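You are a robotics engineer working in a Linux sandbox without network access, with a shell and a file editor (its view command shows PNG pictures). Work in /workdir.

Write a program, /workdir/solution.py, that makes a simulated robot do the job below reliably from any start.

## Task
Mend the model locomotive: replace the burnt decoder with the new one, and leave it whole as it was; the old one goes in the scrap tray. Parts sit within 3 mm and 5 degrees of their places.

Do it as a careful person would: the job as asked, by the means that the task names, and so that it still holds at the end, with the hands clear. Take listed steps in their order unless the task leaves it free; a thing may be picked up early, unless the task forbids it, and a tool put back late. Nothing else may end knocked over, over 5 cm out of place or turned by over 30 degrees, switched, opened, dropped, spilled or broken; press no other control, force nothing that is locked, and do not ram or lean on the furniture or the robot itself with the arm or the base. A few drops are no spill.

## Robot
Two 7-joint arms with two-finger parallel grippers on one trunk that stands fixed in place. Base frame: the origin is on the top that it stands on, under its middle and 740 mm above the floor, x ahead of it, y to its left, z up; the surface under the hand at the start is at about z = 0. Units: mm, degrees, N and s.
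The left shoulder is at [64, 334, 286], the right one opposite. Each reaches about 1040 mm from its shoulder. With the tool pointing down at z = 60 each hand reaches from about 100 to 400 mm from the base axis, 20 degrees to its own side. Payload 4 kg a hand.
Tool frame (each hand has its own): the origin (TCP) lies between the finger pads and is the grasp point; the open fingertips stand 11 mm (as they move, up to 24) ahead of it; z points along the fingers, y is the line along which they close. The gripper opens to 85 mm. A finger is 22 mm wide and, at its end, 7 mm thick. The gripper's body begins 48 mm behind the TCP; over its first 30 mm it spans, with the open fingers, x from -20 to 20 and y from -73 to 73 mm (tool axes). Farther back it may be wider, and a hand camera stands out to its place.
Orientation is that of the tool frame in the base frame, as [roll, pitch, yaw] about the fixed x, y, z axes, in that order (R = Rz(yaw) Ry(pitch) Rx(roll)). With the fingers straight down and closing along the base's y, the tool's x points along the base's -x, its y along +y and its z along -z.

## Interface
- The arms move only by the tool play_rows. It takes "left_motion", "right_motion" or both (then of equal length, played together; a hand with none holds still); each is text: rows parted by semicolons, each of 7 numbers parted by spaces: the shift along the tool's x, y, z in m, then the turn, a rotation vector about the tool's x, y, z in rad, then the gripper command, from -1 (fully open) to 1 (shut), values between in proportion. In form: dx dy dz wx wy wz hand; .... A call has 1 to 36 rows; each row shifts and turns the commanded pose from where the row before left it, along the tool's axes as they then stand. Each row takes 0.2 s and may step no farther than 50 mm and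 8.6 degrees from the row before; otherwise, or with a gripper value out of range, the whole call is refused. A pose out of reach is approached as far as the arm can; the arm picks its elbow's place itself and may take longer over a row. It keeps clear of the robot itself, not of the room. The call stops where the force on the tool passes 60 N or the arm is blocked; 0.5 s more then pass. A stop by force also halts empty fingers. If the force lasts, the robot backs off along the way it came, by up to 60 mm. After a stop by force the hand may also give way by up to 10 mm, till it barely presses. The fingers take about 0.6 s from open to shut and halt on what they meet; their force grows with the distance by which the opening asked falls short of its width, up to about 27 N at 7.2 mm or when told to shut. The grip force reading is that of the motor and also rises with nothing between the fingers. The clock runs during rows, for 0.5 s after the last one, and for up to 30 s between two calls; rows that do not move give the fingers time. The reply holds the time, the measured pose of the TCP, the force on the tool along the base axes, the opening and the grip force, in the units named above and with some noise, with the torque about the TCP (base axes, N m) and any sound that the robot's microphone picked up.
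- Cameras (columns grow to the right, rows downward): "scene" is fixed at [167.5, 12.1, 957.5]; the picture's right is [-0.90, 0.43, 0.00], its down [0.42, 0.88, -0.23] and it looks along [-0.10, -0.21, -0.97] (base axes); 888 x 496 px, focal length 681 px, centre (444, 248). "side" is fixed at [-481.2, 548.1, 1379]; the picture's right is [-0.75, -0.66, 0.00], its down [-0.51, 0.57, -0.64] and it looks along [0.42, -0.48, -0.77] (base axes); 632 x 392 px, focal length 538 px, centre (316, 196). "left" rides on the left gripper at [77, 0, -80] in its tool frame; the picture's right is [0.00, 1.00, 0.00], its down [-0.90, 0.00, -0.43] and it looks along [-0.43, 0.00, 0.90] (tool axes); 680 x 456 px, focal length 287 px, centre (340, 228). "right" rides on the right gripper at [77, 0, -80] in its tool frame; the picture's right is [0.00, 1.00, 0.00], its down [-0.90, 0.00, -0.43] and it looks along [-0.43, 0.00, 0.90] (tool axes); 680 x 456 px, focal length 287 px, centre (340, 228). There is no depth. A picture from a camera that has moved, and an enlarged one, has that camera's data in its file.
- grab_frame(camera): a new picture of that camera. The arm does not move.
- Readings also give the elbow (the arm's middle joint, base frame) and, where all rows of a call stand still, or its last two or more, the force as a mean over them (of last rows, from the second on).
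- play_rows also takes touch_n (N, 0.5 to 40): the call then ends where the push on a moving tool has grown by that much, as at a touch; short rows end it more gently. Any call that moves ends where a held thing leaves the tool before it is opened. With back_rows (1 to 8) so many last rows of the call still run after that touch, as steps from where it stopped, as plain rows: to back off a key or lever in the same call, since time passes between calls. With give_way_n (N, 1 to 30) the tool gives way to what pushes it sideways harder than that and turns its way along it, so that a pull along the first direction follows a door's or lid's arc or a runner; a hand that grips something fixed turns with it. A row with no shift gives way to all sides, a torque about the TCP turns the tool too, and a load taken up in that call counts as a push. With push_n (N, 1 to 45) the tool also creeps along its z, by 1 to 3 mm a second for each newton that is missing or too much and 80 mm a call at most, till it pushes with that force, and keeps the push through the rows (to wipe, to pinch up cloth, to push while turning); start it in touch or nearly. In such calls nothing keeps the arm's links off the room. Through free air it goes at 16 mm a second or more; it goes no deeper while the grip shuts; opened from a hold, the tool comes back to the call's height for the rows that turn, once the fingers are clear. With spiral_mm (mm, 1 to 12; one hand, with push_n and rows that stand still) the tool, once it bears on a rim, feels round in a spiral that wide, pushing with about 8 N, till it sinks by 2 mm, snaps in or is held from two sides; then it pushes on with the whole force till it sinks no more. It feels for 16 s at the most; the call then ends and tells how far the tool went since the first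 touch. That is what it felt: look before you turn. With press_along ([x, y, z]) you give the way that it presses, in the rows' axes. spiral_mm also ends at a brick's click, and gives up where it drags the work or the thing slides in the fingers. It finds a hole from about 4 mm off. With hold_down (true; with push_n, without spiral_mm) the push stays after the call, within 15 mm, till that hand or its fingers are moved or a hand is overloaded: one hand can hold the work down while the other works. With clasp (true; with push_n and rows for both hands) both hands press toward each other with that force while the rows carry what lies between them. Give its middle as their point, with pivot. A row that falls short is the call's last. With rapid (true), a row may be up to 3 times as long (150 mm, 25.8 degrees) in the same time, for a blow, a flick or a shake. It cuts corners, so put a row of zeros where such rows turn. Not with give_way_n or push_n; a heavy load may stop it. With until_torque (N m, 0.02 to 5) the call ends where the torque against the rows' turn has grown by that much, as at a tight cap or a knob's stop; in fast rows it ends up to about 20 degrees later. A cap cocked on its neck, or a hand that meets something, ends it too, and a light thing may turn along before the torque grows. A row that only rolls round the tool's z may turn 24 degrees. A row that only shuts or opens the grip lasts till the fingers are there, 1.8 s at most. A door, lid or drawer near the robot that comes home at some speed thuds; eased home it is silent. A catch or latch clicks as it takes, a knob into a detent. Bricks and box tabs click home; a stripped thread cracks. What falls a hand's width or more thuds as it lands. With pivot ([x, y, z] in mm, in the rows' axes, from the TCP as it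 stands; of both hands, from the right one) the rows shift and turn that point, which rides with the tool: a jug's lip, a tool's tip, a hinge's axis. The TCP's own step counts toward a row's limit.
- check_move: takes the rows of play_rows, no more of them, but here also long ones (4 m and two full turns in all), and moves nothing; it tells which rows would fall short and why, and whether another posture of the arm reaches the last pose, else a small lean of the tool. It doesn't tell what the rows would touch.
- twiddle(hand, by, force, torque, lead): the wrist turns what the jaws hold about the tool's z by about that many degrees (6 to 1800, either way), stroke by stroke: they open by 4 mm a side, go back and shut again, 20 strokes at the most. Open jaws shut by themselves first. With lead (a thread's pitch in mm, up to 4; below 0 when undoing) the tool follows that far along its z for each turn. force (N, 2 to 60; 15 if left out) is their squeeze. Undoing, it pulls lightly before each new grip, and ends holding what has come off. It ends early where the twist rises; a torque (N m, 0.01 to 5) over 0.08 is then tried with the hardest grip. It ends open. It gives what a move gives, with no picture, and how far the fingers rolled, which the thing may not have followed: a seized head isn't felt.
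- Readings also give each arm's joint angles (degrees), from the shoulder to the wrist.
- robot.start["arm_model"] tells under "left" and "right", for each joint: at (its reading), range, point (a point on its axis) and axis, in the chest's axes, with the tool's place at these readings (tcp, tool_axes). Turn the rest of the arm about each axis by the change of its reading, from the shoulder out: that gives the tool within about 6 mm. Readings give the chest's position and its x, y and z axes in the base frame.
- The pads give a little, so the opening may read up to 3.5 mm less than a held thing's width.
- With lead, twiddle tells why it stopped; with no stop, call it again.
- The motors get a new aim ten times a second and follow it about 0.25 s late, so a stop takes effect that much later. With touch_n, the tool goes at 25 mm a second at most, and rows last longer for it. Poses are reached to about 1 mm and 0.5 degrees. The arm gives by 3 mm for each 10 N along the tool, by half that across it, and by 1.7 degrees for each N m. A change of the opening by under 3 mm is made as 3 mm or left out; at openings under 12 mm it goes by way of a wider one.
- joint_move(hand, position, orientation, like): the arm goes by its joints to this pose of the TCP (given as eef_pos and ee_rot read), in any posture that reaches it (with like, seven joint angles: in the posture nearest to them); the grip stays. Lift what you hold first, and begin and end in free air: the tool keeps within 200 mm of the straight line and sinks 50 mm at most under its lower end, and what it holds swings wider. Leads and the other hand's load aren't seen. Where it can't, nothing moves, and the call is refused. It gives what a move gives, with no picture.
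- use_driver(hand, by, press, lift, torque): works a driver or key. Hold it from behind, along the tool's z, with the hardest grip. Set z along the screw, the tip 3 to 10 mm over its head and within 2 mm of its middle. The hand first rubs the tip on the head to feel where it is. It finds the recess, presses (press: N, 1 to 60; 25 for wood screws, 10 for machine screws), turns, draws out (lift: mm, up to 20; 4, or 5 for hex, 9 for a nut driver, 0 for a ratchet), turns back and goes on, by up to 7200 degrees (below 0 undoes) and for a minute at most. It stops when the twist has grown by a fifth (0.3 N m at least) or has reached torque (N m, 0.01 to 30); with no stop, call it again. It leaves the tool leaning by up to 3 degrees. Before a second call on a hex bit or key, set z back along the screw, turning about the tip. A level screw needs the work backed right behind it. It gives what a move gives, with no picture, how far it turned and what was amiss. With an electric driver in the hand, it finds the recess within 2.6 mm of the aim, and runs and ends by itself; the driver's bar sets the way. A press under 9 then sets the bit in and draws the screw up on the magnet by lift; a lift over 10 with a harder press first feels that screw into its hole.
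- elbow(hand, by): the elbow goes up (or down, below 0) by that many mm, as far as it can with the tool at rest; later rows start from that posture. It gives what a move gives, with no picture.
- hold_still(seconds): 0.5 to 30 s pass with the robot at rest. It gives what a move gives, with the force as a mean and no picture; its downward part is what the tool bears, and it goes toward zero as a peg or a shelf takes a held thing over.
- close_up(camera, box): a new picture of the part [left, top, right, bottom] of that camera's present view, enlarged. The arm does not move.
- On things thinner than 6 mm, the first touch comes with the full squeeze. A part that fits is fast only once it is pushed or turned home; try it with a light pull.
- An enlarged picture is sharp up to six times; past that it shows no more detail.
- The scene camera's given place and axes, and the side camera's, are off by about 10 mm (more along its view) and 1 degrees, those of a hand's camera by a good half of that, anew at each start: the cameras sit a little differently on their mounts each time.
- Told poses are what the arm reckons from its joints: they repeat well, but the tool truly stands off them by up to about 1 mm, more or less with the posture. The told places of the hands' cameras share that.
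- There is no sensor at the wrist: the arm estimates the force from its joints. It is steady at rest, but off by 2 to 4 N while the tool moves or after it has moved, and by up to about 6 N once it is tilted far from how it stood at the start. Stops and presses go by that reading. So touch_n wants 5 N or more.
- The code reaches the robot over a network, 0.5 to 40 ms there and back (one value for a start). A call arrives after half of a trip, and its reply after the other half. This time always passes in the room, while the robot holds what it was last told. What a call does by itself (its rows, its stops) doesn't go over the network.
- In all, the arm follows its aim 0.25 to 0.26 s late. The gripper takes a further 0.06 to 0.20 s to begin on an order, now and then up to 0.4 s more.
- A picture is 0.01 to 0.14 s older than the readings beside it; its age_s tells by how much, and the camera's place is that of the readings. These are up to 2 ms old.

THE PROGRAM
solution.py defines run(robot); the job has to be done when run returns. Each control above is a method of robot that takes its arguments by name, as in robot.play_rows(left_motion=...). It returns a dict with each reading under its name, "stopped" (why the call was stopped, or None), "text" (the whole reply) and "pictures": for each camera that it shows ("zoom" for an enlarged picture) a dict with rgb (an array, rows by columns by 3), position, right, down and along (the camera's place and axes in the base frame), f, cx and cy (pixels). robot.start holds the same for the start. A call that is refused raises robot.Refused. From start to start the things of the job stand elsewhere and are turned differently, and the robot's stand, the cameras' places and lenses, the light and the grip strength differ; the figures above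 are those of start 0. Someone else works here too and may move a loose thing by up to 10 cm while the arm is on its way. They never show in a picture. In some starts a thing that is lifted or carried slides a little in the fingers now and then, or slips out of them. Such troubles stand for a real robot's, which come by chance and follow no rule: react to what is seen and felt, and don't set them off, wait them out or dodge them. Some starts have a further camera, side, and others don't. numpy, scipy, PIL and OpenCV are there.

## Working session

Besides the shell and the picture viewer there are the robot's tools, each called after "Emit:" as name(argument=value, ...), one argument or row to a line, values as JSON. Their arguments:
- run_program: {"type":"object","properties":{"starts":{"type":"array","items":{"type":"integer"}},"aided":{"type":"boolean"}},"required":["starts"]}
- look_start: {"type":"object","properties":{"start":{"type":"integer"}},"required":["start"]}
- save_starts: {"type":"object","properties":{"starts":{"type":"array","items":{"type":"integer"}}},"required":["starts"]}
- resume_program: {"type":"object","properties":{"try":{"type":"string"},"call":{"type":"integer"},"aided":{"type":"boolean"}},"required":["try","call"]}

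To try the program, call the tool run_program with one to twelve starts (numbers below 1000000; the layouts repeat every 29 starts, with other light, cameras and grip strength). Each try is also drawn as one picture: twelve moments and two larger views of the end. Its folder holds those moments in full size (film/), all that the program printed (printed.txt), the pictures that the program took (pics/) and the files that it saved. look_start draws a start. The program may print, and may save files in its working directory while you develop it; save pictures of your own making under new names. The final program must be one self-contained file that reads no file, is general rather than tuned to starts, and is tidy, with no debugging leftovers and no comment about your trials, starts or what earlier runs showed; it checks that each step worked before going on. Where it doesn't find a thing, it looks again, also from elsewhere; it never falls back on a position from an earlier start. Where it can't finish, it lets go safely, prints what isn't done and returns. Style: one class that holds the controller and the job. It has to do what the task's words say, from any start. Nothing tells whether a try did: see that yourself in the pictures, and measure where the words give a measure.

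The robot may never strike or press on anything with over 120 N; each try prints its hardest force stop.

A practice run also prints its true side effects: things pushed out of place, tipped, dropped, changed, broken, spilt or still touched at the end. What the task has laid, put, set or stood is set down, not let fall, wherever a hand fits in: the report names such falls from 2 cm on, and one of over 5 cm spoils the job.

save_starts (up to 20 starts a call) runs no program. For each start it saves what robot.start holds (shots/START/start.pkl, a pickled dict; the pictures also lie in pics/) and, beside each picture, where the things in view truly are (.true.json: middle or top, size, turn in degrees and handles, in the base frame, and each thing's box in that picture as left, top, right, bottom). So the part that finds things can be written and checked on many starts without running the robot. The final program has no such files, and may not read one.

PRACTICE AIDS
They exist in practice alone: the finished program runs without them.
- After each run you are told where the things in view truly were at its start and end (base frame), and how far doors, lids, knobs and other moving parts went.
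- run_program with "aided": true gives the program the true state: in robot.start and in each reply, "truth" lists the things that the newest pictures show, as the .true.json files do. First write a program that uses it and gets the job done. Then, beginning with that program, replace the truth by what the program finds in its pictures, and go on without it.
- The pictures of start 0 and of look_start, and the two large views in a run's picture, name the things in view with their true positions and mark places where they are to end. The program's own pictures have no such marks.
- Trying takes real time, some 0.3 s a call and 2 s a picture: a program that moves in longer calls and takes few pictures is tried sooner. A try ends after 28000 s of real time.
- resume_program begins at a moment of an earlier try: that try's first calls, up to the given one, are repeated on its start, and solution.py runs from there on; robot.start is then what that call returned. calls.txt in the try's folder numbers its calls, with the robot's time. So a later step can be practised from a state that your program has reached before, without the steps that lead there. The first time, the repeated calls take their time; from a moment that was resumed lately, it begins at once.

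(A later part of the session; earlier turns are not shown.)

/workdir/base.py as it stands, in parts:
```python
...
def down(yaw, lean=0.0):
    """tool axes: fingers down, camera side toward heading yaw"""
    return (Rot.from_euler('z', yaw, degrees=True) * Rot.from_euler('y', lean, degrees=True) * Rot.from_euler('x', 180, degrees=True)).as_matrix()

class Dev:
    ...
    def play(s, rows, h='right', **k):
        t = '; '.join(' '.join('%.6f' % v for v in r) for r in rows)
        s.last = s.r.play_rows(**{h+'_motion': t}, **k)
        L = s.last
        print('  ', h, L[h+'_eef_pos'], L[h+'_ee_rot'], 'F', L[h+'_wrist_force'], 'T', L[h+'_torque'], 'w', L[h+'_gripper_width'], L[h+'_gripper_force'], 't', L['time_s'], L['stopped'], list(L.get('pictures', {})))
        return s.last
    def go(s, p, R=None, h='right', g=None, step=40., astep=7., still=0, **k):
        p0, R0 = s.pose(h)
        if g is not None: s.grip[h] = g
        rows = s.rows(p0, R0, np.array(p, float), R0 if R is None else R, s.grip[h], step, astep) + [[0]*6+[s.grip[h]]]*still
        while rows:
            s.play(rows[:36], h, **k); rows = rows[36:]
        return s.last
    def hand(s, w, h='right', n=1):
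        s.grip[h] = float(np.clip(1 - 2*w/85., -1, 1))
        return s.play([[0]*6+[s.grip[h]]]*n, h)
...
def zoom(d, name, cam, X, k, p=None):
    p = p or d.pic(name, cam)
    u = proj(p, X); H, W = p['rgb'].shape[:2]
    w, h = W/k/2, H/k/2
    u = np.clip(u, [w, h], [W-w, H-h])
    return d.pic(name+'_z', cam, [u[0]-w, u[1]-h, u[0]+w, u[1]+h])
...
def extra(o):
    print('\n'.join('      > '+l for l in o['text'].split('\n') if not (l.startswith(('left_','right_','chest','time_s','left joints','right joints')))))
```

View /workdir/v/t.png

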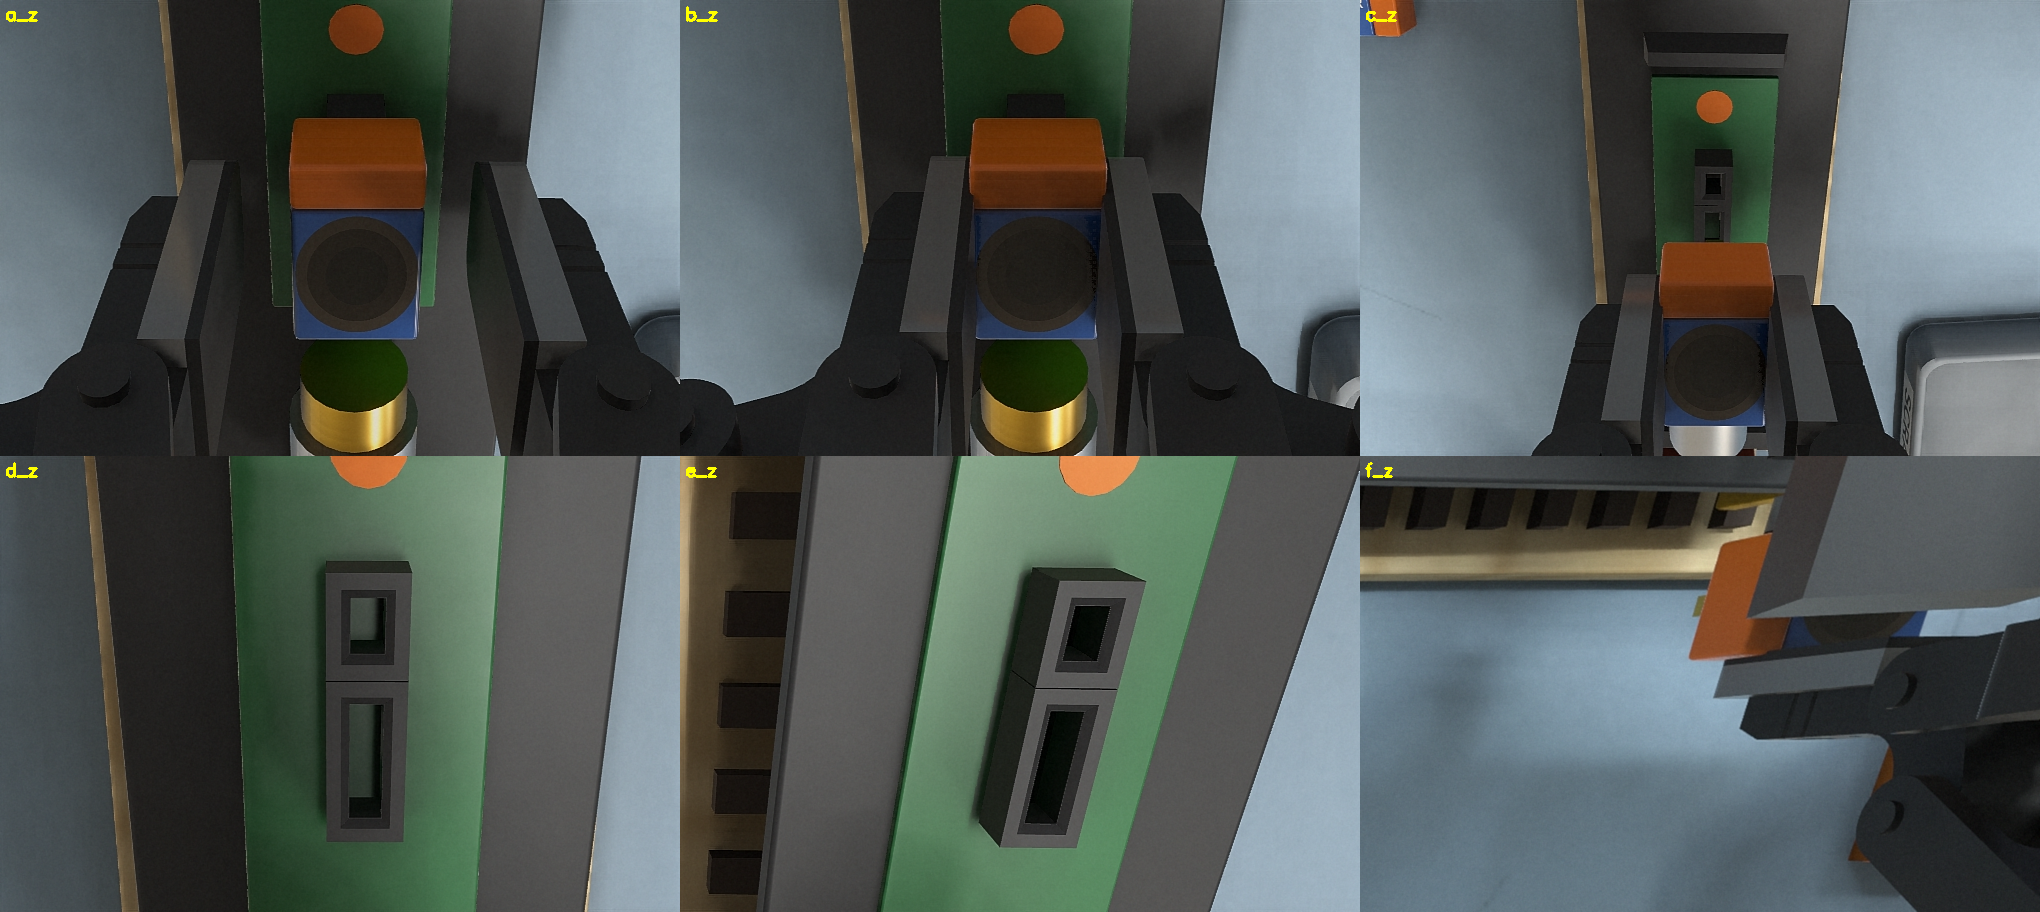

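```bash
cd /workdir; sed -n 36,52p runs/007_start4/calls.txt; cat > s6.py <<'E'
def tc(d):
    o = d.r.grab_frame(camera='left')
    print('        ', [(t['name'][-7:], t['centre'], t['yaw'], t['tilt'], t['foot_top_z']) for t in o['truth'] if any(k in t['name'] for k in ['burnt','chassis'])])
def seat(d):
    L='left'
    d.go([180,-240.3,110], down(270), L, step=10, still=2)
    d.go([180,-240.3,96], down(270), L, step=5, still=2)
    o = d.play([[0]*6+[1]]*10, L, push_n=16); extra(o); tc(d)
    d.hand(26, L)
    d.go([180,-240.3,86], down(270), L, step=5, still=2)
    d.hand(0, L)
def run(robot):
    d = Dev(robot); L='left'; d.grip[L]=1
    print('slow')
    for i in range(10):
        o = d.play([[0,0,-0.002,0,0,0,1],[0]*6+[1],[0]*6+[1]], L); extra(o); tc(d)
    seat(d)
    print('50mm/s')
    o = d.play([[0,0,-0.010,0,0,0,1],[0]*6+[1],[0]*6+[1]], L); extra(o); tc(d)
    o = d.play([[0,0,-0.010,0,0,0,1],[0]*6+[1],[0]*6+[1]], L); extra(o); tc(d)
    seat(d)
    print('rock')
    for i in range(10):
        o = d.play([[0,0,-0.001,0,-0.015,0,1],[0]*6+[1],[0]*6+[1]], L); extra(o); tc(d)
E
cat base.py s6.py > solution.py
```

```text
36 38.7 s grab_frame
37 38.8 s close_up
38 39.6 s play_rows
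39 40.9 s play_rows
40 41.8 s play_rows
41 43.4 s play_rows
42 43.4 s grab_frame
43 43.5 s close_up
44 44.6 s play_rows
45 45.8 s play_rows
46 45.8 s grab_frame
47 45.9 s close_up
48 47.8 s play_rows
49 48.9 s play_rows
50 50.1 s play_rows
51 51.2 s play_rows
52 52.3 s play_rows
```

Emit:
resume_program(
  try="007_start4",
  call=45,
  aided=true,
)

```text
start 4: the program ran to its end; ended at 97 s after 58 calls; force stops 0; side effects: lc chassis is still touched; lc burnt is still touched; picture: runs/008_start4/film.png
truly, at the start (base frame, mm): new decoder middle [280.0, -278.0, 10.0], turned 179.0 degrees; locomotive shell middle [180.0, -220.0, 79.0], turned -90.0 degrees; scrap top [68.0, -123.0, 4.0], turned 95.0 degrees; locomotive leaflet middle [429.0, -170.0, 133.0], turned -90.0 degrees; locomotive chassis middle [180.0, -220.0, 46.0], turned -90.0 degrees
truly, at the end (base frame, mm): new decoder middle [280.0, -278.0, 10.0], turned 179.0 degrees; locomotive shell middle [255.0, -17.0, 29.0], turned -90.0 degrees; burnt decoder middle [180.0, -241.0, 70.0], turned -91.0 degrees; scrap top [68.0, -123.0, 4.0], turned 95.0 degrees; locomotive chassis middle [176.0, -219.0, 50.0], turned -91.0 degrees; scrap tray middle [68.0, -123.0, 11.0], turned 95.0 degrees; antistatic pad middle [160.0, -55.0, 6.0], turned -90.0 degrees; locomotive leaflet middle [429.0, -170.0, 133.0], turned -90.0 degrees; blue plug middle [179.0, 80.0, 7.0], turned -90.0 degrees; blue lead middle [65.0, 109.0, 3.0]; blue plug middle [179.0, 138.0, 7.0], turned -90.0 degrees
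77.9] [-179.8, 0.7, -90.1] F [4.1, -0.6, 0.5] T [-0.19, -0.13, -0.04] w 18.4 29.0 t 85.9 None []

         [('decoder', [183.0, -244.0, 65.0], -90.0, 3, [54.0, 75.0]), ('chassis', [178.0, -221.0, 47.0], -90.0, 2, [18.0, 75.0])]
   left [182.0, -240.2, 78.0] [-179.6, 1.5, -90.1] F [4.5, -3.0, -1.4] T [-0.09, -0.17, -0.1] w 18.4 29.1 t 87.1 None []

         [('decoder', [183.0, -244.0, 65.0], -90.0, 3, [54.0, 76.0]), ('chassis', [178.0, -221.0, 47.0], -90.0, 3, [18.0, 75.0])]
   left [181.8, -240.4, 78.2] [-179.7, 2.4, -90.1] F [4.4, -2.4, -1.0] T [-0.21, -0.2, -0.12] w 18.4 28.3 t 88.3 None []

         [('decoder', [182.0, -244.0, 65.0], -90.0, 4, [55.0, 76.0]), ('chassis', [178.0, -221.0, 47.0], -90.0, 3, [18.0, 75.0])]
   left [181.2, -240.3, 78.8] [-179.5, 3.1, -90.1] F [3.7, -1.0, -1.8] T [-0.19, -0.14, -0.15] w 18.4 28.9 t 89.5 None []

         [('decoder', [182.0, -243.0, 65.0], -90.0, 4, [55.0, 76.0]), ('chassis', [177.0, -221.0, 47.0], -90.0, 4, [18.0, 76.0])]
   left [180.8, -239.8, 79.2] [-179.6, 4.2, -90.1] F [4.4, -1.3, -3.0] T [-0.19, -0.12, -0.12] w 18.4 28.6 t 90.8 None []

         [('decoder', [182.0, -242.0, 66.0], -90.0, 5, [55.0, 77.0]), ('chassis', [177.0, -220.0, 47.0], -90.0, 5, [18.0, 76.0])]
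   left [180.9, -239.8, 79.3] [-179.8, 5.0, -90.0] F [4.2, -1.3, -3.1] T [-0.17, -0.09, -0.11] w 18.4 28.5 t 91.9 None []

         [('decoder', [182.0, -242.0, 66.0], -90.0, 5, [55.0, 77.0]), ('chassis', [177.0, -220.0, 47.0], -90.0, 5, [18.0, 76.0])]
   left [180.7, -239.3, 79.5] [-179.4, 5.9, -89.9] F [3.3, -1.4, -4.3] T [-0.13, -0.3, -0.11] w 18.4 29.0 t 93.1 None []

         [('decoder', [181.0, -242.0, 66.0], -90.0, 6, [55.0, 78.0]), ('chassis', [177.0, -219.0, 47.0], -90.0, 5, [18.0, 76.0])]
   left [181.0, -239.2, 79.7] [-179.5, 7.0, -89.8] F [3.3, -2.1, -5.2] T [-0.01, -0.33, -0.12] w 18.4 28.8 t 94.3 None []

         [('decoder', [181.0, -241.0, 66.0], -90.0, 6, [55.0, 78.0]), ('chassis', [177.0, -219.0, 47.0], -90.0, 5, [18.0, 77.0])]
   left [180.7, -239.6, 80.4] [-179.6, 8.0, -90.1] F [3.5, -2.2, -6.6] T [-0.09, -0.25, -0.01] w 18.4 29.1 t 95.5 None []

         [('decoder', [181.0, -241.0, 67.0], -90.0, 6, [55.0, 79.0]), ('chassis', [177.0, -219.0, 48.0], -90.0, 5, [18.0, 77.0])]
   left [179.8, -239.9, 83.5] [-179.5, 8.8, -90.3] F [4.0, 0.7, -6.8] T [-0.06, 0.18, -0.11] w 18.4 28.6 t 96.7 None []

         [('decoder', [180.0, -241.0, 70.0], -91.0, 6, [59.0, 82.0]), ('chassis', [176.0, -219.0, 50.0], -91.0, 6, [17.0, 83.0])]
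```

```bash
cd /workdir; grep -v '^$' runs/008_start4/printed.txt | cut -c1-200
```

```text
slow
   left [179.8, -239.1, 86.6] [179.8, 0.0, -90.2] F [0.5, 0.5, -4.0] T [-0.14, 0.19, 0.28] w 18.0 29.4 t 46.9 None []
         [('decoder', [180.0, -240.0, 65.0], -90.0, 0, [54.0, 75.0]), ('chassis', [180.0, -220.0, 46.0], -90.0, 1, [19.0, 74.0])]
   left [180.0, -239.7, 89.4] [179.8, 0.0, -90.2] F [0.4, 0.4, -4.1] T [0.06, 0.16, 0.05] w 18.0 28.5 t 48.1 None []
         [('decoder', [180.0, -240.0, 67.0], -90.0, 0, [57.0, 77.0]), ('chassis', [180.0, -221.0, 48.0], -90.0, 3, [16.0, 79.0])]
   left [179.9, -239.5, 91.0] [179.8, 0.0, -90.2] F [-0.1, 1.0, -4.4] T [-0.02, 0.07, 0.02] w 18.0 29.6 t 49.3 None []
         [('decoder', [180.0, -240.0, 69.0], -90.0, 0, [59.0, 79.0]), ('chassis', [180.0, -221.0, 48.0], -90.0, 4, [15.0, 82.0])]
   left [179.8, -239.0, 92.2] [179.8, 0.0, -90.2] F [0.3, 1.3, -5.1] T [-0.09, 0.12, 0.02] w 18.0 28.7 t 50.5 None []
         [('decoder', [180.0, -239.0, 70.0], -90.0, 0, [60.0, 80.0]), ('chassis', [180.0, -221.0, 49.0], -90.0, 6, [14.0, 84.0])]
   left [180.1, -239.5, 95.6] [179.8, -0.1, -90.2] F [-0.7, -0.1, -0.2] T [-0.1, -0.07, 0.09] w 18.0 29.1 t 52.4 None []
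      > heard: pop
         [('decoder', [180.0, -240.0, 74.0], -90.0, 0, [64.0, 84.0]), ('chassis', [180.0, -221.0, 46.0], -90.0, 0, [19.0, 73.0])]
   left [179.8, -239.4, 98.1] [179.8, 0.0, -90.2] F [-0.3, -0.2, -0.1] T [0.0, -0.07, -0.03] w 18.0 28.3 t 54.3 None []
         [('decoder', [180.0, -240.0, 76.0], -90.0, 0, [66.0, 86.0]), ('chassis', [180.0, -221.0, 46.0], -90.0, 0, [19.0, 73.0])]
   left [179.9, -239.6, 99.7] [179.8, -0.1, -90.2] F [-0.5, -0.1, -0.6] T [-0.04, -0.14, -0.02] w 18.0 28.6 t 55.5 None []
         [('decoder', [180.0, -240.0, 78.0], -90.0, 0, [68.0, 88.0]), ('chassis', [180.0, -221.0, 46.0], -90.0, 0, [19.0, 73.0])]
   left [179.9, -239.4, 101.9] [179.8, -0.1, -90.2] F [-0.5, 0.1, -0.1] T [-0.07, -0.2, -0.04] w 18.0 29.3 t 56.7 None []
         [('decoder', [180.0, -240.0, 80.0], -90.0, 0, [70.0, 90.0]), ('chassis', [180.0, -221.0, 46.0], -90.0, 0, [19.0, 73.0])]
   left [180.2, -239.6, 104.5] [179.8, -0.1, -90.2] F [0.5, -0.2, -0.1] T [-0.04, 0.02, -0.11] w 18.0 28.1 t 57.9 None []
         [('decoder', [180.0, -240.0, 82.0], -90.0, 0, [72.0, 92.0]), ('chassis', [180.0, -221.0, 46.0], -90.0, 0, [19.0, 73.0])]
   left [180.3, -239.8, 106.0] [179.8, -0.1, -90.2] F [0.8, -0.1, -0.3] T [-0.08, 0.12, -0.14] w 18.0 28.6 t 59.1 None []
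         [('decoder', [180.0, -240.0, 84.0], -90.0, 0, [74.0, 94.0]), ('chassis', [180.0, -221.0, 46.0], -90.0, 0, [19.0, 73.0])]
   left [179.0, -239.5, 109.9] [-179.7, -0.1, -89.7] F [0.2, 0.1, -0.3] T [-0.06, -0.02, -0.13] w 18.0 28.9 t 60.3 None []
   left [180.8, -241.0, 96.3] [179.8, 0.0, -90.2] F [0.4, 0.4, -0.6] T [-0.19, 0.13, 0.06] w 18.0 29.0 t 61.8 None []
   left [180.3, -241.9, 91.8] [179.9, -0.3, -90.2] F [-1.4, 4.8, 15.5] T [-0.04, -0.03, 0.1] w 18.0 29.0 t 64.3 None []
         [('decoder', [180.0, -242.0, 70.0], -90.0, 0, [60.0, 80.0]), ('chassis', [180.0, -221.0, 46.0], -90.0, 0, [19.0, 73.0])]
   left [180.3, -241.7, 92.0] [179.8, -0.3, -90.2] F [-0.4, 0.1, -0.3] T [-0.16, -0.11, 0.03] w 26.0 0.0 t 66.3 None []
   left [180.4, -240.6, 76.3] [179.9, 0.0, -90.2] F [0.8, -0.3, 1.2] T [-0.07, 0.08, 0.05] w 26.0 0.2 t 67.6 None []
   left [181.0, -239.9, 77.2] [-179.9, 0.2, -89.7] F [0.9, 0.5, 3.1] T [-0.05, 0.04, 0.0] w 21.6 28.8 t 68.7 None []
50mm/s
   left [180.4, -239.6, 85.2] [180.0, 0.3, -89.8] F [-0.6, 0.2, -1.4] T [-0.07, -0.11, -0.13] w 21.6 29.1 t 69.9 None []
         [('decoder', [182.0, -243.0, 76.0], -90.0, 28, [63.0, 89.0]), ('chassis', [180.0, -221.0, 46.0], -90.0, 0, [19.0, 73.0])]
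   left [180.3, -239.3, 95.8] [180.0, 0.3, -89.8] F [-0.7, -0.2, -1.2] T [0.14, -0.05, -0.13] w 21.6 29.1 t 71.0 None []
         [('decoder', [182.0, -243.0, 86.0], -90.0, 28, [73.0, 100.0]), ('chassis', [180.0, -221.0, 46.0], -90.0, 0, [19.0, 73.0])]
   left [179.4, -240.9, 109.2] [-180.0, -0.2, -90.2] F [0.6, -0.2, -0.7] T [-0.14, -0.02, -0.11] w 21.6 28.6 t 72.4 None []
   left [180.4, -240.1, 96.1] [-180.0, -0.1, -89.7] F [0.6, 0.2, 0.7] T [-0.09, 0.13, 0.14] w 21.6 28.7 t 74.0 None []
   left [180.8, -240.6, 77.0] [-180.0, -0.2, -89.7] F [0.0, 5.4, 15.6] T [0.08, 0.05, 0.06] w 21.6 28.6 t 76.5 None []
         [('decoder', [182.0, -244.0, 68.0], -90.0, 28, [55.0, 81.0]), ('chassis', [180.0, -221.0, 46.0], -90.0, 0, [19.0, 73.0])]
   left [181.1, -240.6, 77.0] [-180.0, -0.1, -89.7] F [1.8, 0.0, -0.3] T [-0.03, 0.07, 0.04] w 26.4 0.4 t 77.9 None []
   left [180.8, -240.5, 76.8] [-179.8, 0.2, -90.2] F [3.2, -0.6, 1.2] T [-0.13, 0.06, 0.04] w 26.4 0.6 t 79.2 None []
   left [182.6, -239.9, 77.8] [-179.6, 0.0, -90.1] F [4.1, 0.5, 2.9] T [-0.11, -0.09, -0.05] w 18.4 28.7 t 84.8 None []
rock
   left [182.6, -240.1, 77.9] [-179.8, 0.7, -90.1] F [4.1, -0.6, 0.5] T [-0.19, -0.13, -0.04] w 18.4 29.0 t 85.9 None []
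         [('decoder', [183.0, -244.0, 65.0], -90.0, 3, [54.0, 75.0]), ('chassis', [178.0, -221.0, 47.0], -90.0, 2, [18.0, 75.0])]
   left [182.0, -240.2, 78.0] [-179.6, 1.5, -90.1] F [4.5, -3.0, -1.4] T [-0.09, -0.17, -0.1] w 18.4 29.1 t 87.1 None []
         [('decoder', [183.0, -244.0, 65.0], -90.0, 3, [54.0, 76.0]), ('chassis', [178.0, -221.0, 47.0], -90.0, 3, [18.0, 75.0])]
   left [181.8, -240.4, 78.2] [-179.7, 2.4, -90.1] F [4.4, -2.4, -1.0] T [-0.21, -0.2, -0.12] w 18.4 28.3 t 88.3 None []
         [('decoder', [182.0, -244.0, 65.0], -90.0, 4, [55.0, 76.0]), ('chassis', [178.0, -221.0, 47.0], -90.0, 3, [18.0, 75.0])]
   left [181.2, -240.3, 78.8] [-179.5, 3.1, -90.1] F [3.7, -1.0, -1.8] T [-0.19, -0.14, -0.15] w 18.4 28.9 t 89.5 None []
         [('decoder', [182.0, -243.0, 65.0], -90.0, 4, [55.0, 76.0]), ('chassis', [177.0, -221.0, 47.0], -90.0, 4, [18.0, 76.0])]
   left [180.8, -239.8, 79.2] [-179.6, 4.2, -90.1] F [4.4, -1.3, -3.0] T [-0.19, -0.12, -0.12] w 18.4 28.6 t 90.8 None []
         [('decoder', [182.0, -242.0, 66.0], -90.0, 5, [55.0, 77.0]), ('chassis', [177.0, -220.0, 47.0], -90.0, 5, [18.0, 76.0])]
   left [180.9, -239.8, 79.3] [-179.8, 5.0, -90.0] F [4.2, -1.3, -3.1] T [-0.17, -0.09, -0.11] w 18.4 28.5 t 91.9 None []
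         [('decoder', [182.0, -242.0, 66.0], -90.0, 5, [55.0, 77.0]), ('chassis', [177.0, -220.0, 47.0], -90.0, 5, [18.0, 76.0])]
   left [180.7, -239.3, 79.5] [-179.4, 5.9, -89.9] F [3.3, -1.4, -4.3] T [-0.13, -0.3, -0.11] w 18.4 29.0 t 93.1 None []
         [('decoder', [181.0, -242.0, 66.0], -90.0, 6, [55.0, 78.0]), ('chassis', [177.0, -219.0, 47.0], -90.0, 5, [18.0, 76.0])]
   left [181.0, -239.2, 79.7] [-179.5, 7.0, -89.8] F [3.3, -2.1, -5.2] T [-0.01, -0.33, -0.12] w 18.4 28.8 t 94.3 None []
         [('decoder', [181.0, -241.0, 66.0], -90.0, 6, [55.0, 78.0]), ('chassis', [177.0, -219.0, 47.0], -90.0, 5, [18.0, 77.0])]
   left [180.7, -239.6, 80.4] [-179.6, 8.0, -90.1] F [3.5, -2.2, -6.6] T [-0.09, -0.25, -0.01] w 18.4 29.1 t 95.5 None []
         [('decoder', [181.0, -241.0, 67.0], -90.0, 6, [55.0, 79.0]), ('chassis', [177.0, -219.0, 48.0], -90.0, 5, [18.0, 77.0])]
   left [179.8, -239.9, 83.5] [-179.5, 8.8, -90.3] F [4.0, 0.7, -6.8] T [-0.06, 0.18, -0.11] w 18.4 28.6 t 96.7 None []
         [('decoder', [180.0, -241.0, 70.0], -91.0, 6, [59.0, 82.0]), ('chassis', [176.0, -219.0, 50.0], -91.0, 6, [17.0, 83.0])]
```

```bash
cd /workdir; cat >> base.py <<'E'
def tc(d, keys=('burnt','chassis')):
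    o = d.r.grab_frame(camera='left')
    print('        ', [(t['name'][-13:], t['centre'], t['yaw'], t['tilt'], t['foot_top_z']) for t in o['truth'] if any(k in t['name'] for k in keys)])
def extra(o):
    l=['      > '+l for l in o['text'].split('\n') if not (l.startswith(('left_','right_','chest','time_s','left joints','right joints')))]
    if l: print('\n'.join(l))
E
cat > s7.py <<'E'
def run(robot):
    d = Dev(robot); L='left'; d.grip[L]=1
    Z=[0]*6+[1]
    for k,(dz,kw) in enumerate([(0.008,{}),(0.015,{}),(0.03,{}),(0.006,{})]):
        print('pull',dz)
        o = d.play([[0,0,-dz,0,0,0,1],Z], L, **kw); extra(o); tc(d)
        o = d.play([[0,0,-(0.03-dz),0,0,0,1],Z], L, **kw); extra(o); tc(d)
        o = d.play([[0,0,0.005,0,0,0,1]]*4+[Z,Z], L); extra(o); tc(d)
        o = d.play([[0,0,0.001,0,0,0,1]]*18+[Z,Z], L); extra(o); tc(d)
        o = d.play([[0,0,-0.002,0,0,0,1]]*4+[Z,Z], L); extra(o); tc(d)
E
cat base.py s7.py > solution.py
```

```text
(no output)
```

Emit:
resume_program(
  try="007_start4",
  call=45,
  aided=true,
)

```text
start 4: the program ran to its end; ended at 86 s after 40 calls; force stops 0; side effects: lc burnt is still touched; picture: runs/009_start4/film.png
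truly, at the start (base frame, mm): new decoder middle [280.0, -278.0, 10.0], turned 179.0 degrees; locomotive shell middle [180.0, -220.0, 79.0], turned -90.0 degrees; scrap top [68.0, -123.0, 4.0], turned 95.0 degrees; locomotive leaflet middle [429.0, -170.0, 133.0], turned -90.0 degrees; locomotive chassis middle [180.0, -220.0, 46.0], turned -90.0 degrees
truly, at the end (base frame, mm): new decoder middle [280.0, -278.0, 10.0], turned 179.0 degrees; locomotive shell middle [255.0, -17.0, 29.0], turned -90.0 degrees; burnt decoder middle [180.0, -240.0, 76.0], turned -90.0 degrees; scrap top [68.0, -123.0, 4.0], turned 95.0 degrees; locomotive chassis middle [181.0, -228.0, 50.0], turned -90.0 degrees; scrap tray middle [68.0, -123.0, 11.0], turned 95.0 degrees; antistatic pad middle [160.0, -55.0, 6.0], turned -90.0 degrees; locomotive leaflet middle [429.0, -170.0, 133.0], turned -90.0 degrees; blue plug middle [179.0, 80.0, 7.0], turned -90.0 degrees; blue lead middle [65.0, 109.0, 3.0]; blue plug middle [179.0, 138.0, 7.0], turned -90.0 degrees
urnt decoder', [180.0, -240.0, 96.0], -90.0, 7, [84.0, 107.0]), ('otive chassis', [181.0, -228.0, 50.0], -90.0, 7, [13.0, 87.0])]
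   left [179.8, -239.7, 116.1] [179.9, -0.2, -90.2] F [0.4, -0.4, -0.7] T [-0.01, 0.01, 0.04] w 18.0 28.3 t 68.0 None []
         [('burnt decoder', [180.0, -240.0, 96.0], -90.0, 7, [84.0, 108.0]), ('otive chassis', [181.0, -228.0, 50.0], -90.0, 7, [13.0, 87.0])]
   left [180.2, -239.4, 96.7] [179.9, -0.2, -90.2] F [0.4, 0.5, -0.6] T [-0.23, -0.14, 0.15] w 18.0 28.9 t 69.8 None []
         [('burnt decoder', [180.0, -239.0, 76.0], -90.0, 7, [65.0, 88.0]), ('otive chassis', [181.0, -228.0, 50.0], -90.0, 7, [13.0, 87.0])]
   left [180.3, -239.6, 96.6] [179.9, -0.4, -90.2] F [-2.2, 12.1, 28.7] T [0.08, -0.07, 0.14] w 18.0 29.2 t 74.3 None []
         [('burnt decoder', [180.0, -239.0, 76.0], -90.0, 7, [65.0, 88.0]), ('otive chassis', [181.0, -228.0, 50.0], -90.0, 7, [13.0, 87.0])]
   left [180.3, -239.7, 96.6] [179.9, -0.4, -90.2] F [-1.0, 7.1, 15.7] T [-0.1, -0.09, 0.14] w 18.0 29.1 t 76.1 None []
         [('burnt decoder', [180.0, -240.0, 76.0], -90.0, 7, [65.0, 88.0]), ('otive chassis', [181.0, -228.0, 50.0], -90.0, 7, [13.0, 87.0])]
pull 0.006
   left [180.3, -239.7, 96.7] [179.9, -0.4, -90.1] F [-0.2, 3.2, 6.1] T [-0.2, -0.13, 0.13] w 18.0 28.6 t 77.1 None []
         [('burnt decoder', [180.0, -240.0, 76.0], -90.0, 7, [65.0, 88.0]), ('otive chassis', [181.0, -228.0, 50.0], -90.0, 7, [13.0, 87.0])]
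   left [179.9, -239.8, 116.9] [179.9, -0.2, -90.2] F [0.5, -0.2, -0.3] T [-0.12, 0.1, -0.04] w 18.0 28.7 t 78.1 None []
         [('burnt decoder', [180.0, -240.0, 96.0], -90.0, 7, [85.0, 108.0]), ('otive chassis', [181.0, -228.0, 50.0], -90.0, 7, [13.0, 87.0])]
   left [179.8, -240.1, 96.5] [179.9, -0.3, -90.2] F [0.4, 0.4, 1.0] T [-0.2, -0.06, 0.25] w 18.0 28.8 t 79.9 None []
         [('burnt decoder', [180.0, -240.0, 76.0], -90.0, 7, [65.0, 88.0]), ('otive chassis', [181.0, -228.0, 50.0], -90.0, 7, [13.0, 87.0])]
   left [179.9, -240.2, 96.5] [179.9, -0.4, -90.2] F [-1.9, 12.0, 29.6] T [0.1, 0.0, 0.25] w 18.0 29.0 t 84.5 None []
         [('burnt decoder', [180.0, -240.0, 76.0], -90.0, 7, [65.0, 88.0]), ('otive chassis', [181.0, -228.0, 50.0], -90.0, 7, [13.0, 87.0])]
   left [179.9, -240.2, 96.5] [179.9, -0.4, -90.2] F [-0.9, 6.8, 16.7] T [-0.06, -0.04, 0.25] w 18.0 28.5 t 86.2 None []
         [('burnt decoder', [180.0, -240.0, 76.0], -90.0, 7, [65.0, 88.0]), ('otive chassis', [181.0, -228.0, 50.0], -90.0, 7, [13.0, 87.0])]
```

```bash
cd /workdir; grep -v '^$' runs/009_start4/printed.txt | cut -c1-200
```

```text
pull 0.008
   left [179.8, -239.0, 92.5] [179.8, 0.1, -90.2] F [-0.1, 2.0, -4.6] T [-0.17, 0.06, -0.05] w 18.0 28.9 t 46.7 None []
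         [('burnt decoder', [180.0, -239.0, 70.0], -90.0, 0, [60.0, 80.0]), ('otive chassis', [180.0, -220.0, 49.0], -90.0, 6, [14.0, 84.0])]
   left [179.9, -239.8, 119.1] [179.8, -0.2, -90.2] F [-0.3, -0.3, -1.1] T [0.04, -0.21, -0.13] w 18.0 28.7 t 47.7 None []
      > heard: pop
         [('burnt decoder', [180.0, -240.0, 97.0], -90.0, 0, [87.0, 107.0]), ('otive chassis', [180.0, -227.0, 50.0], -90.0, 7, [13.0, 87.0])]
   left [180.1, -239.4, 99.6] [179.9, -0.4, -90.2] F [-1.0, 2.4, 5.2] T [-0.2, -0.19, 0.13] w 18.0 28.6 t 49.5 None []
         [('burnt decoder', [180.0, -240.0, 78.0], -90.0, 0, [67.0, 88.0]), ('otive chassis', [180.0, -227.0, 50.0], -90.0, 7, [13.0, 87.0])]
   left [180.3, -239.2, 96.6] [179.9, -0.4, -90.1] F [-2.1, 14.2, 29.7] T [0.07, -0.18, 0.15] w 18.0 29.1 t 54.1 None []
         [('burnt decoder', [180.0, -239.0, 76.0], -90.0, 7, [65.0, 88.0]), ('otive chassis', [180.0, -228.0, 50.0], -90.0, 7, [13.0, 87.0])]
   left [180.4, -239.3, 96.6] [179.9, -0.4, -90.2] F [-1.9, 7.3, 16.7] T [-0.07, -0.2, 0.18] w 18.0 28.7 t 55.9 None []
         [('burnt decoder', [180.0, -239.0, 76.0], -90.0, 7, [65.0, 88.0]), ('otive chassis', [181.0, -228.0, 50.0], -90.0, 7, [13.0, 87.0])]
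pull 0.015
   left [179.9, -239.3, 101.2] [179.9, -0.2, -90.2] F [0.0, 0.2, -0.7] T [-0.1, -0.14, 0.06] w 18.0 28.4 t 56.8 None []
         [('burnt decoder', [180.0, -239.0, 81.0], -90.0, 7, [69.0, 93.0]), ('otive chassis', [181.0, -228.0, 50.0], -90.0, 7, [13.0, 87.0])]
   left [180.0, -240.1, 116.2] [179.9, -0.2, -90.2] F [0.5, 0.4, 0.1] T [-0.11, 0.05, -0.12] w 18.0 29.1 t 57.8 None []
         [('burnt decoder', [180.0, -240.0, 96.0], -90.0, 7, [84.0, 108.0]), ('otive chassis', [181.0, -228.0, 50.0], -90.0, 7, [13.0, 87.0])]
   left [179.8, -239.3, 96.7] [179.9, -0.3, -90.2] F [-0.1, 0.0, 1.2] T [-0.1, 0.04, 0.19] w 18.0 29.5 t 59.6 None []
         [('burnt decoder', [180.0, -239.0, 76.0], -90.0, 7, [65.0, 88.0]), ('otive chassis', [181.0, -228.0, 50.0], -90.0, 7, [13.0, 87.0])]
   left [179.8, -239.4, 96.7] [179.9, -0.4, -90.2] F [-2.4, 11.4, 29.7] T [0.17, 0.1, 0.18] w 18.0 28.4 t 64.2 None []
         [('burnt decoder', [180.0, -239.0, 76.0], -90.0, 7, [65.0, 88.0]), ('otive chassis', [181.0, -228.0, 50.0], -90.0, 7, [13.0, 87.0])]
   left [179.9, -239.5, 96.7] [179.9, -0.4, -90.2] F [-1.3, 6.4, 16.7] T [0.0, 0.08, 0.18] w 18.0 28.5 t 66.0 None []
         [('burnt decoder', [180.0, -239.0, 76.0], -90.0, 7, [65.0, 88.0]), ('otive chassis', [181.0, -228.0, 50.0], -90.0, 7, [13.0, 87.0])]
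pull 0.03
   left [179.9, -239.7, 116.0] [179.9, -0.2, -90.2] F [0.5, -0.4, -0.6] T [0.0, 0.03, 0.04] w 18.0 29.3 t 67.0 None []
         [('burnt decoder', [180.0, -240.0, 96.0], -90.0, 7, [84.0, 107.0]), ('otive chassis', [181.0, -228.0, 50.0], -90.0, 7, [13.0, 87.0])]
   left [179.8, -239.7, 116.1] [179.9, -0.2, -90.2] F [0.4, -0.4, -0.7] T [-0.01, 0.01, 0.04] w 18.0 28.3 t 68.0 None []
         [('burnt decoder', [180.0, -240.0, 96.0], -90.0, 7, [84.0, 108.0]), ('otive chassis', [181.0, -228.0, 50.0], -90.0, 7, [13.0, 87.0])]
   left [180.2, -239.4, 96.7] [179.9, -0.2, -90.2] F [0.4, 0.5, -0.6] T [-0.23, -0.14, 0.15] w 18.0 28.9 t 69.8 None []
         [('burnt decoder', [180.0, -239.0, 76.0], -90.0, 7, [65.0, 88.0]), ('otive chassis', [181.0, -228.0, 50.0], -90.0, 7, [13.0, 87.0])]
   left [180.3, -239.6, 96.6] [179.9, -0.4, -90.2] F [-2.2, 12.1, 28.7] T [0.08, -0.07, 0.14] w 18.0 29.2 t 74.3 None []
         [('burnt decoder', [180.0, -239.0, 76.0], -90.0, 7, [65.0, 88.0]), ('otive chassis', [181.0, -228.0, 50.0], -90.0, 7, [13.0, 87.0])]
   left [180.3, -239.7, 96.6] [179.9, -0.4, -90.2] F [-1.0, 7.1, 15.7] T [-0.1, -0.09, 0.14] w 18.0 29.1 t 76.1 None []
         [('burnt decoder', [180.0, -240.0, 76.0], -90.0, 7, [65.0, 88.0]), ('otive chassis', [181.0, -228.0, 50.0], -90.0, 7, [13.0, 87.0])]
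pull 0.006
   left [180.3, -239.7, 96.7] [179.9, -0.4, -90.1] F [-0.2, 3.2, 6.1] T [-0.2, -0.13, 0.13] w 18.0 28.6 t 77.1 None []
         [('burnt decoder', [180.0, -240.0, 76.0], -90.0, 7, [65.0, 88.0]), ('otive chassis', [181.0, -228.0, 50.0], -90.0, 7, [13.0, 87.0])]
   left [179.9, -239.8, 116.9] [179.9, -0.2, -90.2] F [0.5, -0.2, -0.3] T [-0.12, 0.1, -0.04] w 18.0 28.7 t 78.1 None []
         [('burnt decoder', [180.0, -240.0, 96.0], -90.0, 7, [85.0, 108.0]), ('otive chassis', [181.0, -228.0, 50.0], -90.0, 7, [13.0, 87.0])]
   left [179.8, -240.1, 96.5] [179.9, -0.3, -90.2] F [0.4, 0.4, 1.0] T [-0.2, -0.06, 0.25] w 18.0 28.8 t 79.9 None []
         [('burnt decoder', [180.0, -240.0, 76.0], -90.0, 7, [65.0, 88.0]), ('otive chassis', [181.0, -228.0, 50.0], -90.0, 7, [13.0, 87.0])]
   left [179.9, -240.2, 96.5] [179.9, -0.4, -90.2] F [-1.9, 12.0, 29.6] T [0.1, 0.0, 0.25] w 18.0 29.0 t 84.5 None []
         [('burnt decoder', [180.0, -240.0, 76.0], -90.0, 7, [65.0, 88.0]), ('otive chassis', [181.0, -228.0, 50.0], -90.0, 7, [13.0, 87.0])]
   left [179.9, -240.2, 96.5] [179.9, -0.4, -90.2] F [-0.9, 6.8, 16.7] T [-0.06, -0.04, 0.25] w 18.0 28.5 t 86.2 None []
         [('burnt decoder', [180.0, -240.0, 76.0], -90.0, 7, [65.0, 88.0]), ('otive chassis', [181.0, -228.0, 50.0], -90.0, 7, [13.0, 87.0])]
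```

```bash
cd /workdir; cat > s8.py <<'E'
def run(robot):
    d = Dev(robot); L='left'; d.grip[L]=1
    Z=[0]*6+[1]
    for i in range(6):
        o = d.play([[0,0,0,0,-0.0262,0,1],Z,Z], L, pivot=[0,0,26]); extra(o); tc(d)
    for i in range(8):
        o = d.play([[0,0,-0.001,0,0,0,1],Z,Z], L); extra(o); tc(d)
E
cat base.py s8.py > solution.py
```

```text
(no output)
```

Emit:
resume_program(
  try="007_start4",
  call=45,
  aided=true,
)

```text
start 4: the program ran to its end; ended at 62 s after 28 calls; force stops 0; side effects: lc burnt is still touched; picture: runs/010_start4/film.png
truly, at the start (base frame, mm): new decoder middle [280.0, -278.0, 10.0], turned 179.0 degrees; locomotive shell middle [180.0, -220.0, 79.0], turned -90.0 degrees; scrap top [68.0, -123.0, 4.0], turned 95.0 degrees; locomotive leaflet middle [429.0, -170.0, 133.0], turned -90.0 degrees; locomotive chassis middle [180.0, -220.0, 46.0], turned -90.0 degrees
truly, at the end (base frame, mm): new decoder middle [280.0, -278.0, 10.0], turned 179.0 degrees; locomotive shell middle [255.0, -17.0, 29.0], turned -90.0 degrees; burnt decoder middle [180.0, -242.0, 72.0], turned -90.0 degrees; scrap top [68.0, -123.0, 4.0], turned 95.0 degrees; locomotive chassis middle [180.0, -220.0, 46.0], turned -90.0 degrees; scrap tray middle [68.0, -123.0, 11.0], turned 95.0 degrees; antistatic pad middle [160.0, -55.0, 6.0], turned -90.0 degrees; locomotive leaflet middle [429.0, -170.0, 133.0], turned -90.0 degrees; blue plug middle [179.0, 80.0, 7.0], turned -90.0 degrees; blue lead middle [65.0, 109.0, 3.0]; blue plug middle [179.0, 138.0, 7.0], turned -90.0 degrees
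   [('burnt decoder', [180.0, -240.0, 65.0], -90.0, 7, [53.0, 77.0]), ('otive chassis', [180.0, -220.0, 46.0], -90.0, 0, [19.0, 73.0])]
   left [179.8, -243.6, 87.2] [179.8, 8.5, -90.2] F [-0.8, 0.6, 1.6] T [-0.07, 0.06, 0.06] w 18.0 28.5 t 52.8 None []
         [('burnt decoder', [180.0, -241.0, 66.0], -90.0, 9, [53.0, 78.0]), ('otive chassis', [180.0, -220.0, 46.0], -90.0, 0, [19.0, 73.0])]
   left [179.8, -243.7, 87.3] [179.8, 8.6, -90.2] F [-0.4, 0.3, -0.6] T [-0.09, 0.07, 0.05] w 18.0 28.9 t 54.0 None []
         [('burnt decoder', [180.0, -241.0, 66.0], -90.0, 9, [53.0, 78.0]), ('otive chassis', [180.0, -220.0, 46.0], -90.0, 0, [19.0, 73.0])]
   left [179.8, -243.7, 87.4] [179.8, 8.6, -90.2] F [-0.2, -0.5, -3.2] T [-0.1, 0.06, 0.06] w 18.0 28.8 t 55.2 None []
         [('burnt decoder', [180.0, -241.0, 66.0], -90.0, 9, [54.0, 78.0]), ('otive chassis', [180.0, -220.0, 46.0], -90.0, 0, [19.0, 73.0])]
   left [179.8, -243.7, 87.4] [179.8, 8.6, -90.2] F [-0.3, -0.4, -3.7] T [-0.09, 0.06, 0.06] w 18.0 28.9 t 56.4 None []
         [('burnt decoder', [180.0, -241.0, 66.0], -90.0, 9, [54.0, 78.0]), ('otive chassis', [180.0, -220.0, 46.0], -90.0, 0, [19.0, 73.0])]
   left [179.7, -244.2, 88.8] [179.8, 8.6, -90.2] F [-0.1, 0.8, -3.6] T [-0.12, 0.05, 0.05] w 18.0 29.0 t 57.6 None []
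         [('burnt decoder', [180.0, -241.0, 67.0], -90.0, 9, [55.0, 79.0]), ('otive chassis', [180.0, -220.0, 46.0], -90.0, 1, [19.0, 74.0])]
   left [179.8, -244.5, 89.7] [179.8, 8.6, -90.2] F [0.1, -0.1, -3.0] T [-0.14, 0.07, 0.03] w 18.0 28.9 t 58.8 None []
         [('burnt decoder', [180.0, -241.0, 68.0], -90.0, 9, [56.0, 80.0]), ('otive chassis', [180.0, -220.0, 46.0], -90.0, 0, [19.0, 73.0])]
   left [179.6, -244.7, 92.9] [179.8, 8.6, -90.2] F [0.1, 0.4, 1.3] T [-0.32, -0.01, 0.04] w 18.0 28.8 t 60.0 None []
      > heard: pop
         [('burnt decoder', [180.0, -242.0, 71.0], -90.0, 9, [59.0, 83.0]), ('otive chassis', [180.0, -220.0, 46.0], -90.0, 0, [19.0, 73.0])]
   left [179.6, -244.5, 92.9] [179.8, 8.7, -90.2] F [0.1, 0.8, 0.1] T [-0.31, 0.0, 0.04] w 18.0 28.7 t 61.1 None []
         [('burnt decoder', [180.0, -242.0, 71.0], -90.0, 9, [59.0, 83.0]), ('otive chassis', [180.0, -220.0, 46.0], -90.0, 0, [19.0, 73.0])]
   left [179.8, -244.5, 93.8] [179.8, 8.7, -90.2] F [0.1, 0.6, -0.5] T [-0.21, -0.03, 0.05] w 18.0 29.3 t 62.3 None []
         [('burnt decoder', [180.0, -242.0, 72.0], -90.0, 9, [60.0, 84.0]), ('otive chassis', [180.0, -220.0, 46.0], -90.0, 0, [19.0, 73.0])]
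```

```bash
cd /workdir; grep -v '^$' runs/010_start4/printed.txt | cut -c1-200; cat > s9.py <<'E'
def run(robot):
    d = Dev(robot); L='left'; d.grip[L]=1
    g=1-2*23/85.
    o = d.play([[0.009,0,0,0,0,0,g]]+[[0]*6+[g]]*2, L); extra(o)
    o = d.play([[0,0,0.002,0,0,0,g]]*8, L, touch_n=5); extra(o); tc(d)
    Z=[0]*6+[1]
    o = d.play([Z], L); extra(o); tc(d)
    zoom(d, 'a', L, [180,-240,68], 3)
    for i in range(10):
        o = d.play([[0,0,0,0,-0.0175,0,1],Z,Z], L, pivot=[11,0,24]); extra(o); tc(d)
    for i in range(6):
        o = d.play([[0,0,-0.002,0,0,0,1],Z,Z], L); extra(o); tc(d)
E
cat base.py s9.py > solution.py
```

```text
   left [179.9, -239.9, 86.2] [179.8, 0.9, -90.2] F [0.6, -0.4, 0.2] T [-0.1, 0.17, 0.19] w 18.0 28.9 t 46.9 None []
         [('burnt decoder', [180.0, -240.0, 64.0], -90.0, 1, [54.0, 74.0]), ('otive chassis', [180.0, -220.0, 46.0], -90.0, 0, [19.0, 73.0])]
   left [179.9, -240.6, 86.4] [179.8, 2.4, -90.2] F [0.0, -0.4, 0.0] T [-0.03, 0.06, 0.15] w 18.0 29.1 t 48.1 None []
         [('burnt decoder', [180.0, -240.0, 64.0], -90.0, 2, [54.0, 75.0]), ('otive chassis', [180.0, -220.0, 46.0], -90.0, 0, [19.0, 73.0])]
   left [179.9, -241.3, 86.8] [179.8, 4.2, -90.2] F [-0.2, -0.2, -1.0] T [-0.1, 0.02, 0.08] w 18.0 29.0 t 49.3 None []
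         [('burnt decoder', [180.0, -240.0, 65.0], -90.0, 4, [54.0, 76.0]), ('otive chassis', [180.0, -220.0, 46.0], -90.0, 0, [19.0, 73.0])]
   left [179.8, -242.3, 86.9] [179.8, 5.7, -90.2] F [0.4, 1.2, 2.1] T [-0.13, 0.15, 0.1] w 18.0 28.9 t 50.5 None []
         [('burnt decoder', [180.0, -240.0, 65.0], -90.0, 6, [54.0, 76.0]), ('otive chassis', [180.0, -220.0, 46.0], -90.0, 0, [19.0, 73.0])]
   left [179.7, -242.9, 87.2] [179.8, 7.2, -90.2] F [-0.6, 0.7, 2.3] T [-0.07, 0.04, 0.06] w 18.0 29.0 t 51.7 None []
         [('burnt decoder', [180.0, -240.0, 65.0], -90.0, 7, [53.0, 77.0]), ('otive chassis', [180.0, -220.0, 46.0], -90.0, 0, [19.0, 73.0])]
   left [179.8, -243.6, 87.2] [179.8, 8.5, -90.2] F [-0.8, 0.6, 1.6] T [-0.07, 0.06, 0.06] w 18.0 28.5 t 52.8 None []
         [('burnt decoder', [180.0, -241.0, 66.0], -90.0, 9, [53.0, 78.0]), ('otive chassis', [180.0, -220.0, 46.0], -90.0, 0, [19.0, 73.0])]
   left [179.8, -243.7, 87.3] [179.8, 8.6, -90.2] F [-0.4, 0.3, -0.6] T [-0.09, 0.07, 0.05] w 18.0 28.9 t 54.0 None []
         [('burnt decoder', [180.0, -241.0, 66.0], -90.0, 9, [53.0, 78.0]), ('otive chassis', [180.0, -220.0, 46.0], -90.0, 0, [19.0, 73.0])]
   left [179.8, -243.7, 87.4] [179.8, 8.6, -90.2] F [-0.2, -0.5, -3.2] T [-0.1, 0.06, 0.06] w 18.0 28.8 t 55.2 None []
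         [('burnt decoder', [180.0, -241.0, 66.0], -90.0, 9, [54.0, 78.0]), ('otive chassis', [180.0, -220.0, 46.0], -90.0, 0, [19.0, 73.0])]
   left [179.8, -243.7, 87.4] [179.8, 8.6, -90.2] F [-0.3, -0.4, -3.7] T [-0.09, 0.06, 0.06] w 18.0 28.9 t 56.4 None []
         [('burnt decoder', [180.0, -241.0, 66.0], -90.0, 9, [54.0, 78.0]), ('otive chassis', [180.0, -220.0, 46.0], -90.0, 0, [19.0, 73.0])]
   left [179.7, -244.2, 88.8] [179.8, 8.6, -90.2] F [-0.1, 0.8, -3.6] T [-0.12, 0.05, 0.05] w 18.0 29.0 t 57.6 None []
         [('burnt decoder', [180.0, -241.0, 67.0], -90.0, 9, [55.0, 79.0]), ('otive chassis', [180.0, -220.0, 46.0], -90.0, 1, [19.0, 74.0])]
   left [179.8, -244.5, 89.7] [179.8, 8.6, -90.2] F [0.1, -0.1, -3.0] T [-0.14, 0.07, 0.03] w 18.0 28.9 t 58.8 None []
         [('burnt decoder', [180.0, -241.0, 68.0], -90.0, 9, [56.0, 80.0]), ('otive chassis', [180.0, -220.0, 46.0], -90.0, 0, [19.0, 73.0])]
   left [179.6, -244.7, 92.9] [179.8, 8.6, -90.2] F [0.1, 0.4, 1.3] T [-0.32, -0.01, 0.04] w 18.0 28.8 t 60.0 None []
      > heard: pop
         [('burnt decoder', [180.0, -242.0, 71.0], -90.0, 9, [59.0, 83.0]), ('otive chassis', [180.0, -220.0, 46.0], -90.0, 0, [19.0, 73.0])]
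   left [179.6, -244.5, 92.9] [179.8, 8.7, -90.2] F [0.1, 0.8, 0.1] T [-0.31, 0.0, 0.04] w 18.0 28.7 t 61.1 None []
         [('burnt decoder', [180.0, -242.0, 71.0], -90.0, 9, [59.0, 83.0]), ('otive chassis', [180.0, -220.0, 46.0], -90.0, 0, [19.0, 73.0])]
   left [179.8, -244.5, 93.8] [179.8, 8.7, -90.2] F [0.1, 0.6, -0.5] T [-0.21, -0.03, 0.05] w 18.0 29.3 t 62.3 None []
         [('burnt decoder', [180.0, -242.0, 72.0], -90.0, 9, [60.0, 84.0]), ('otive chassis', [180.0, -220.0, 46.0], -90.0, 0, [19.0, 73.0])]
```

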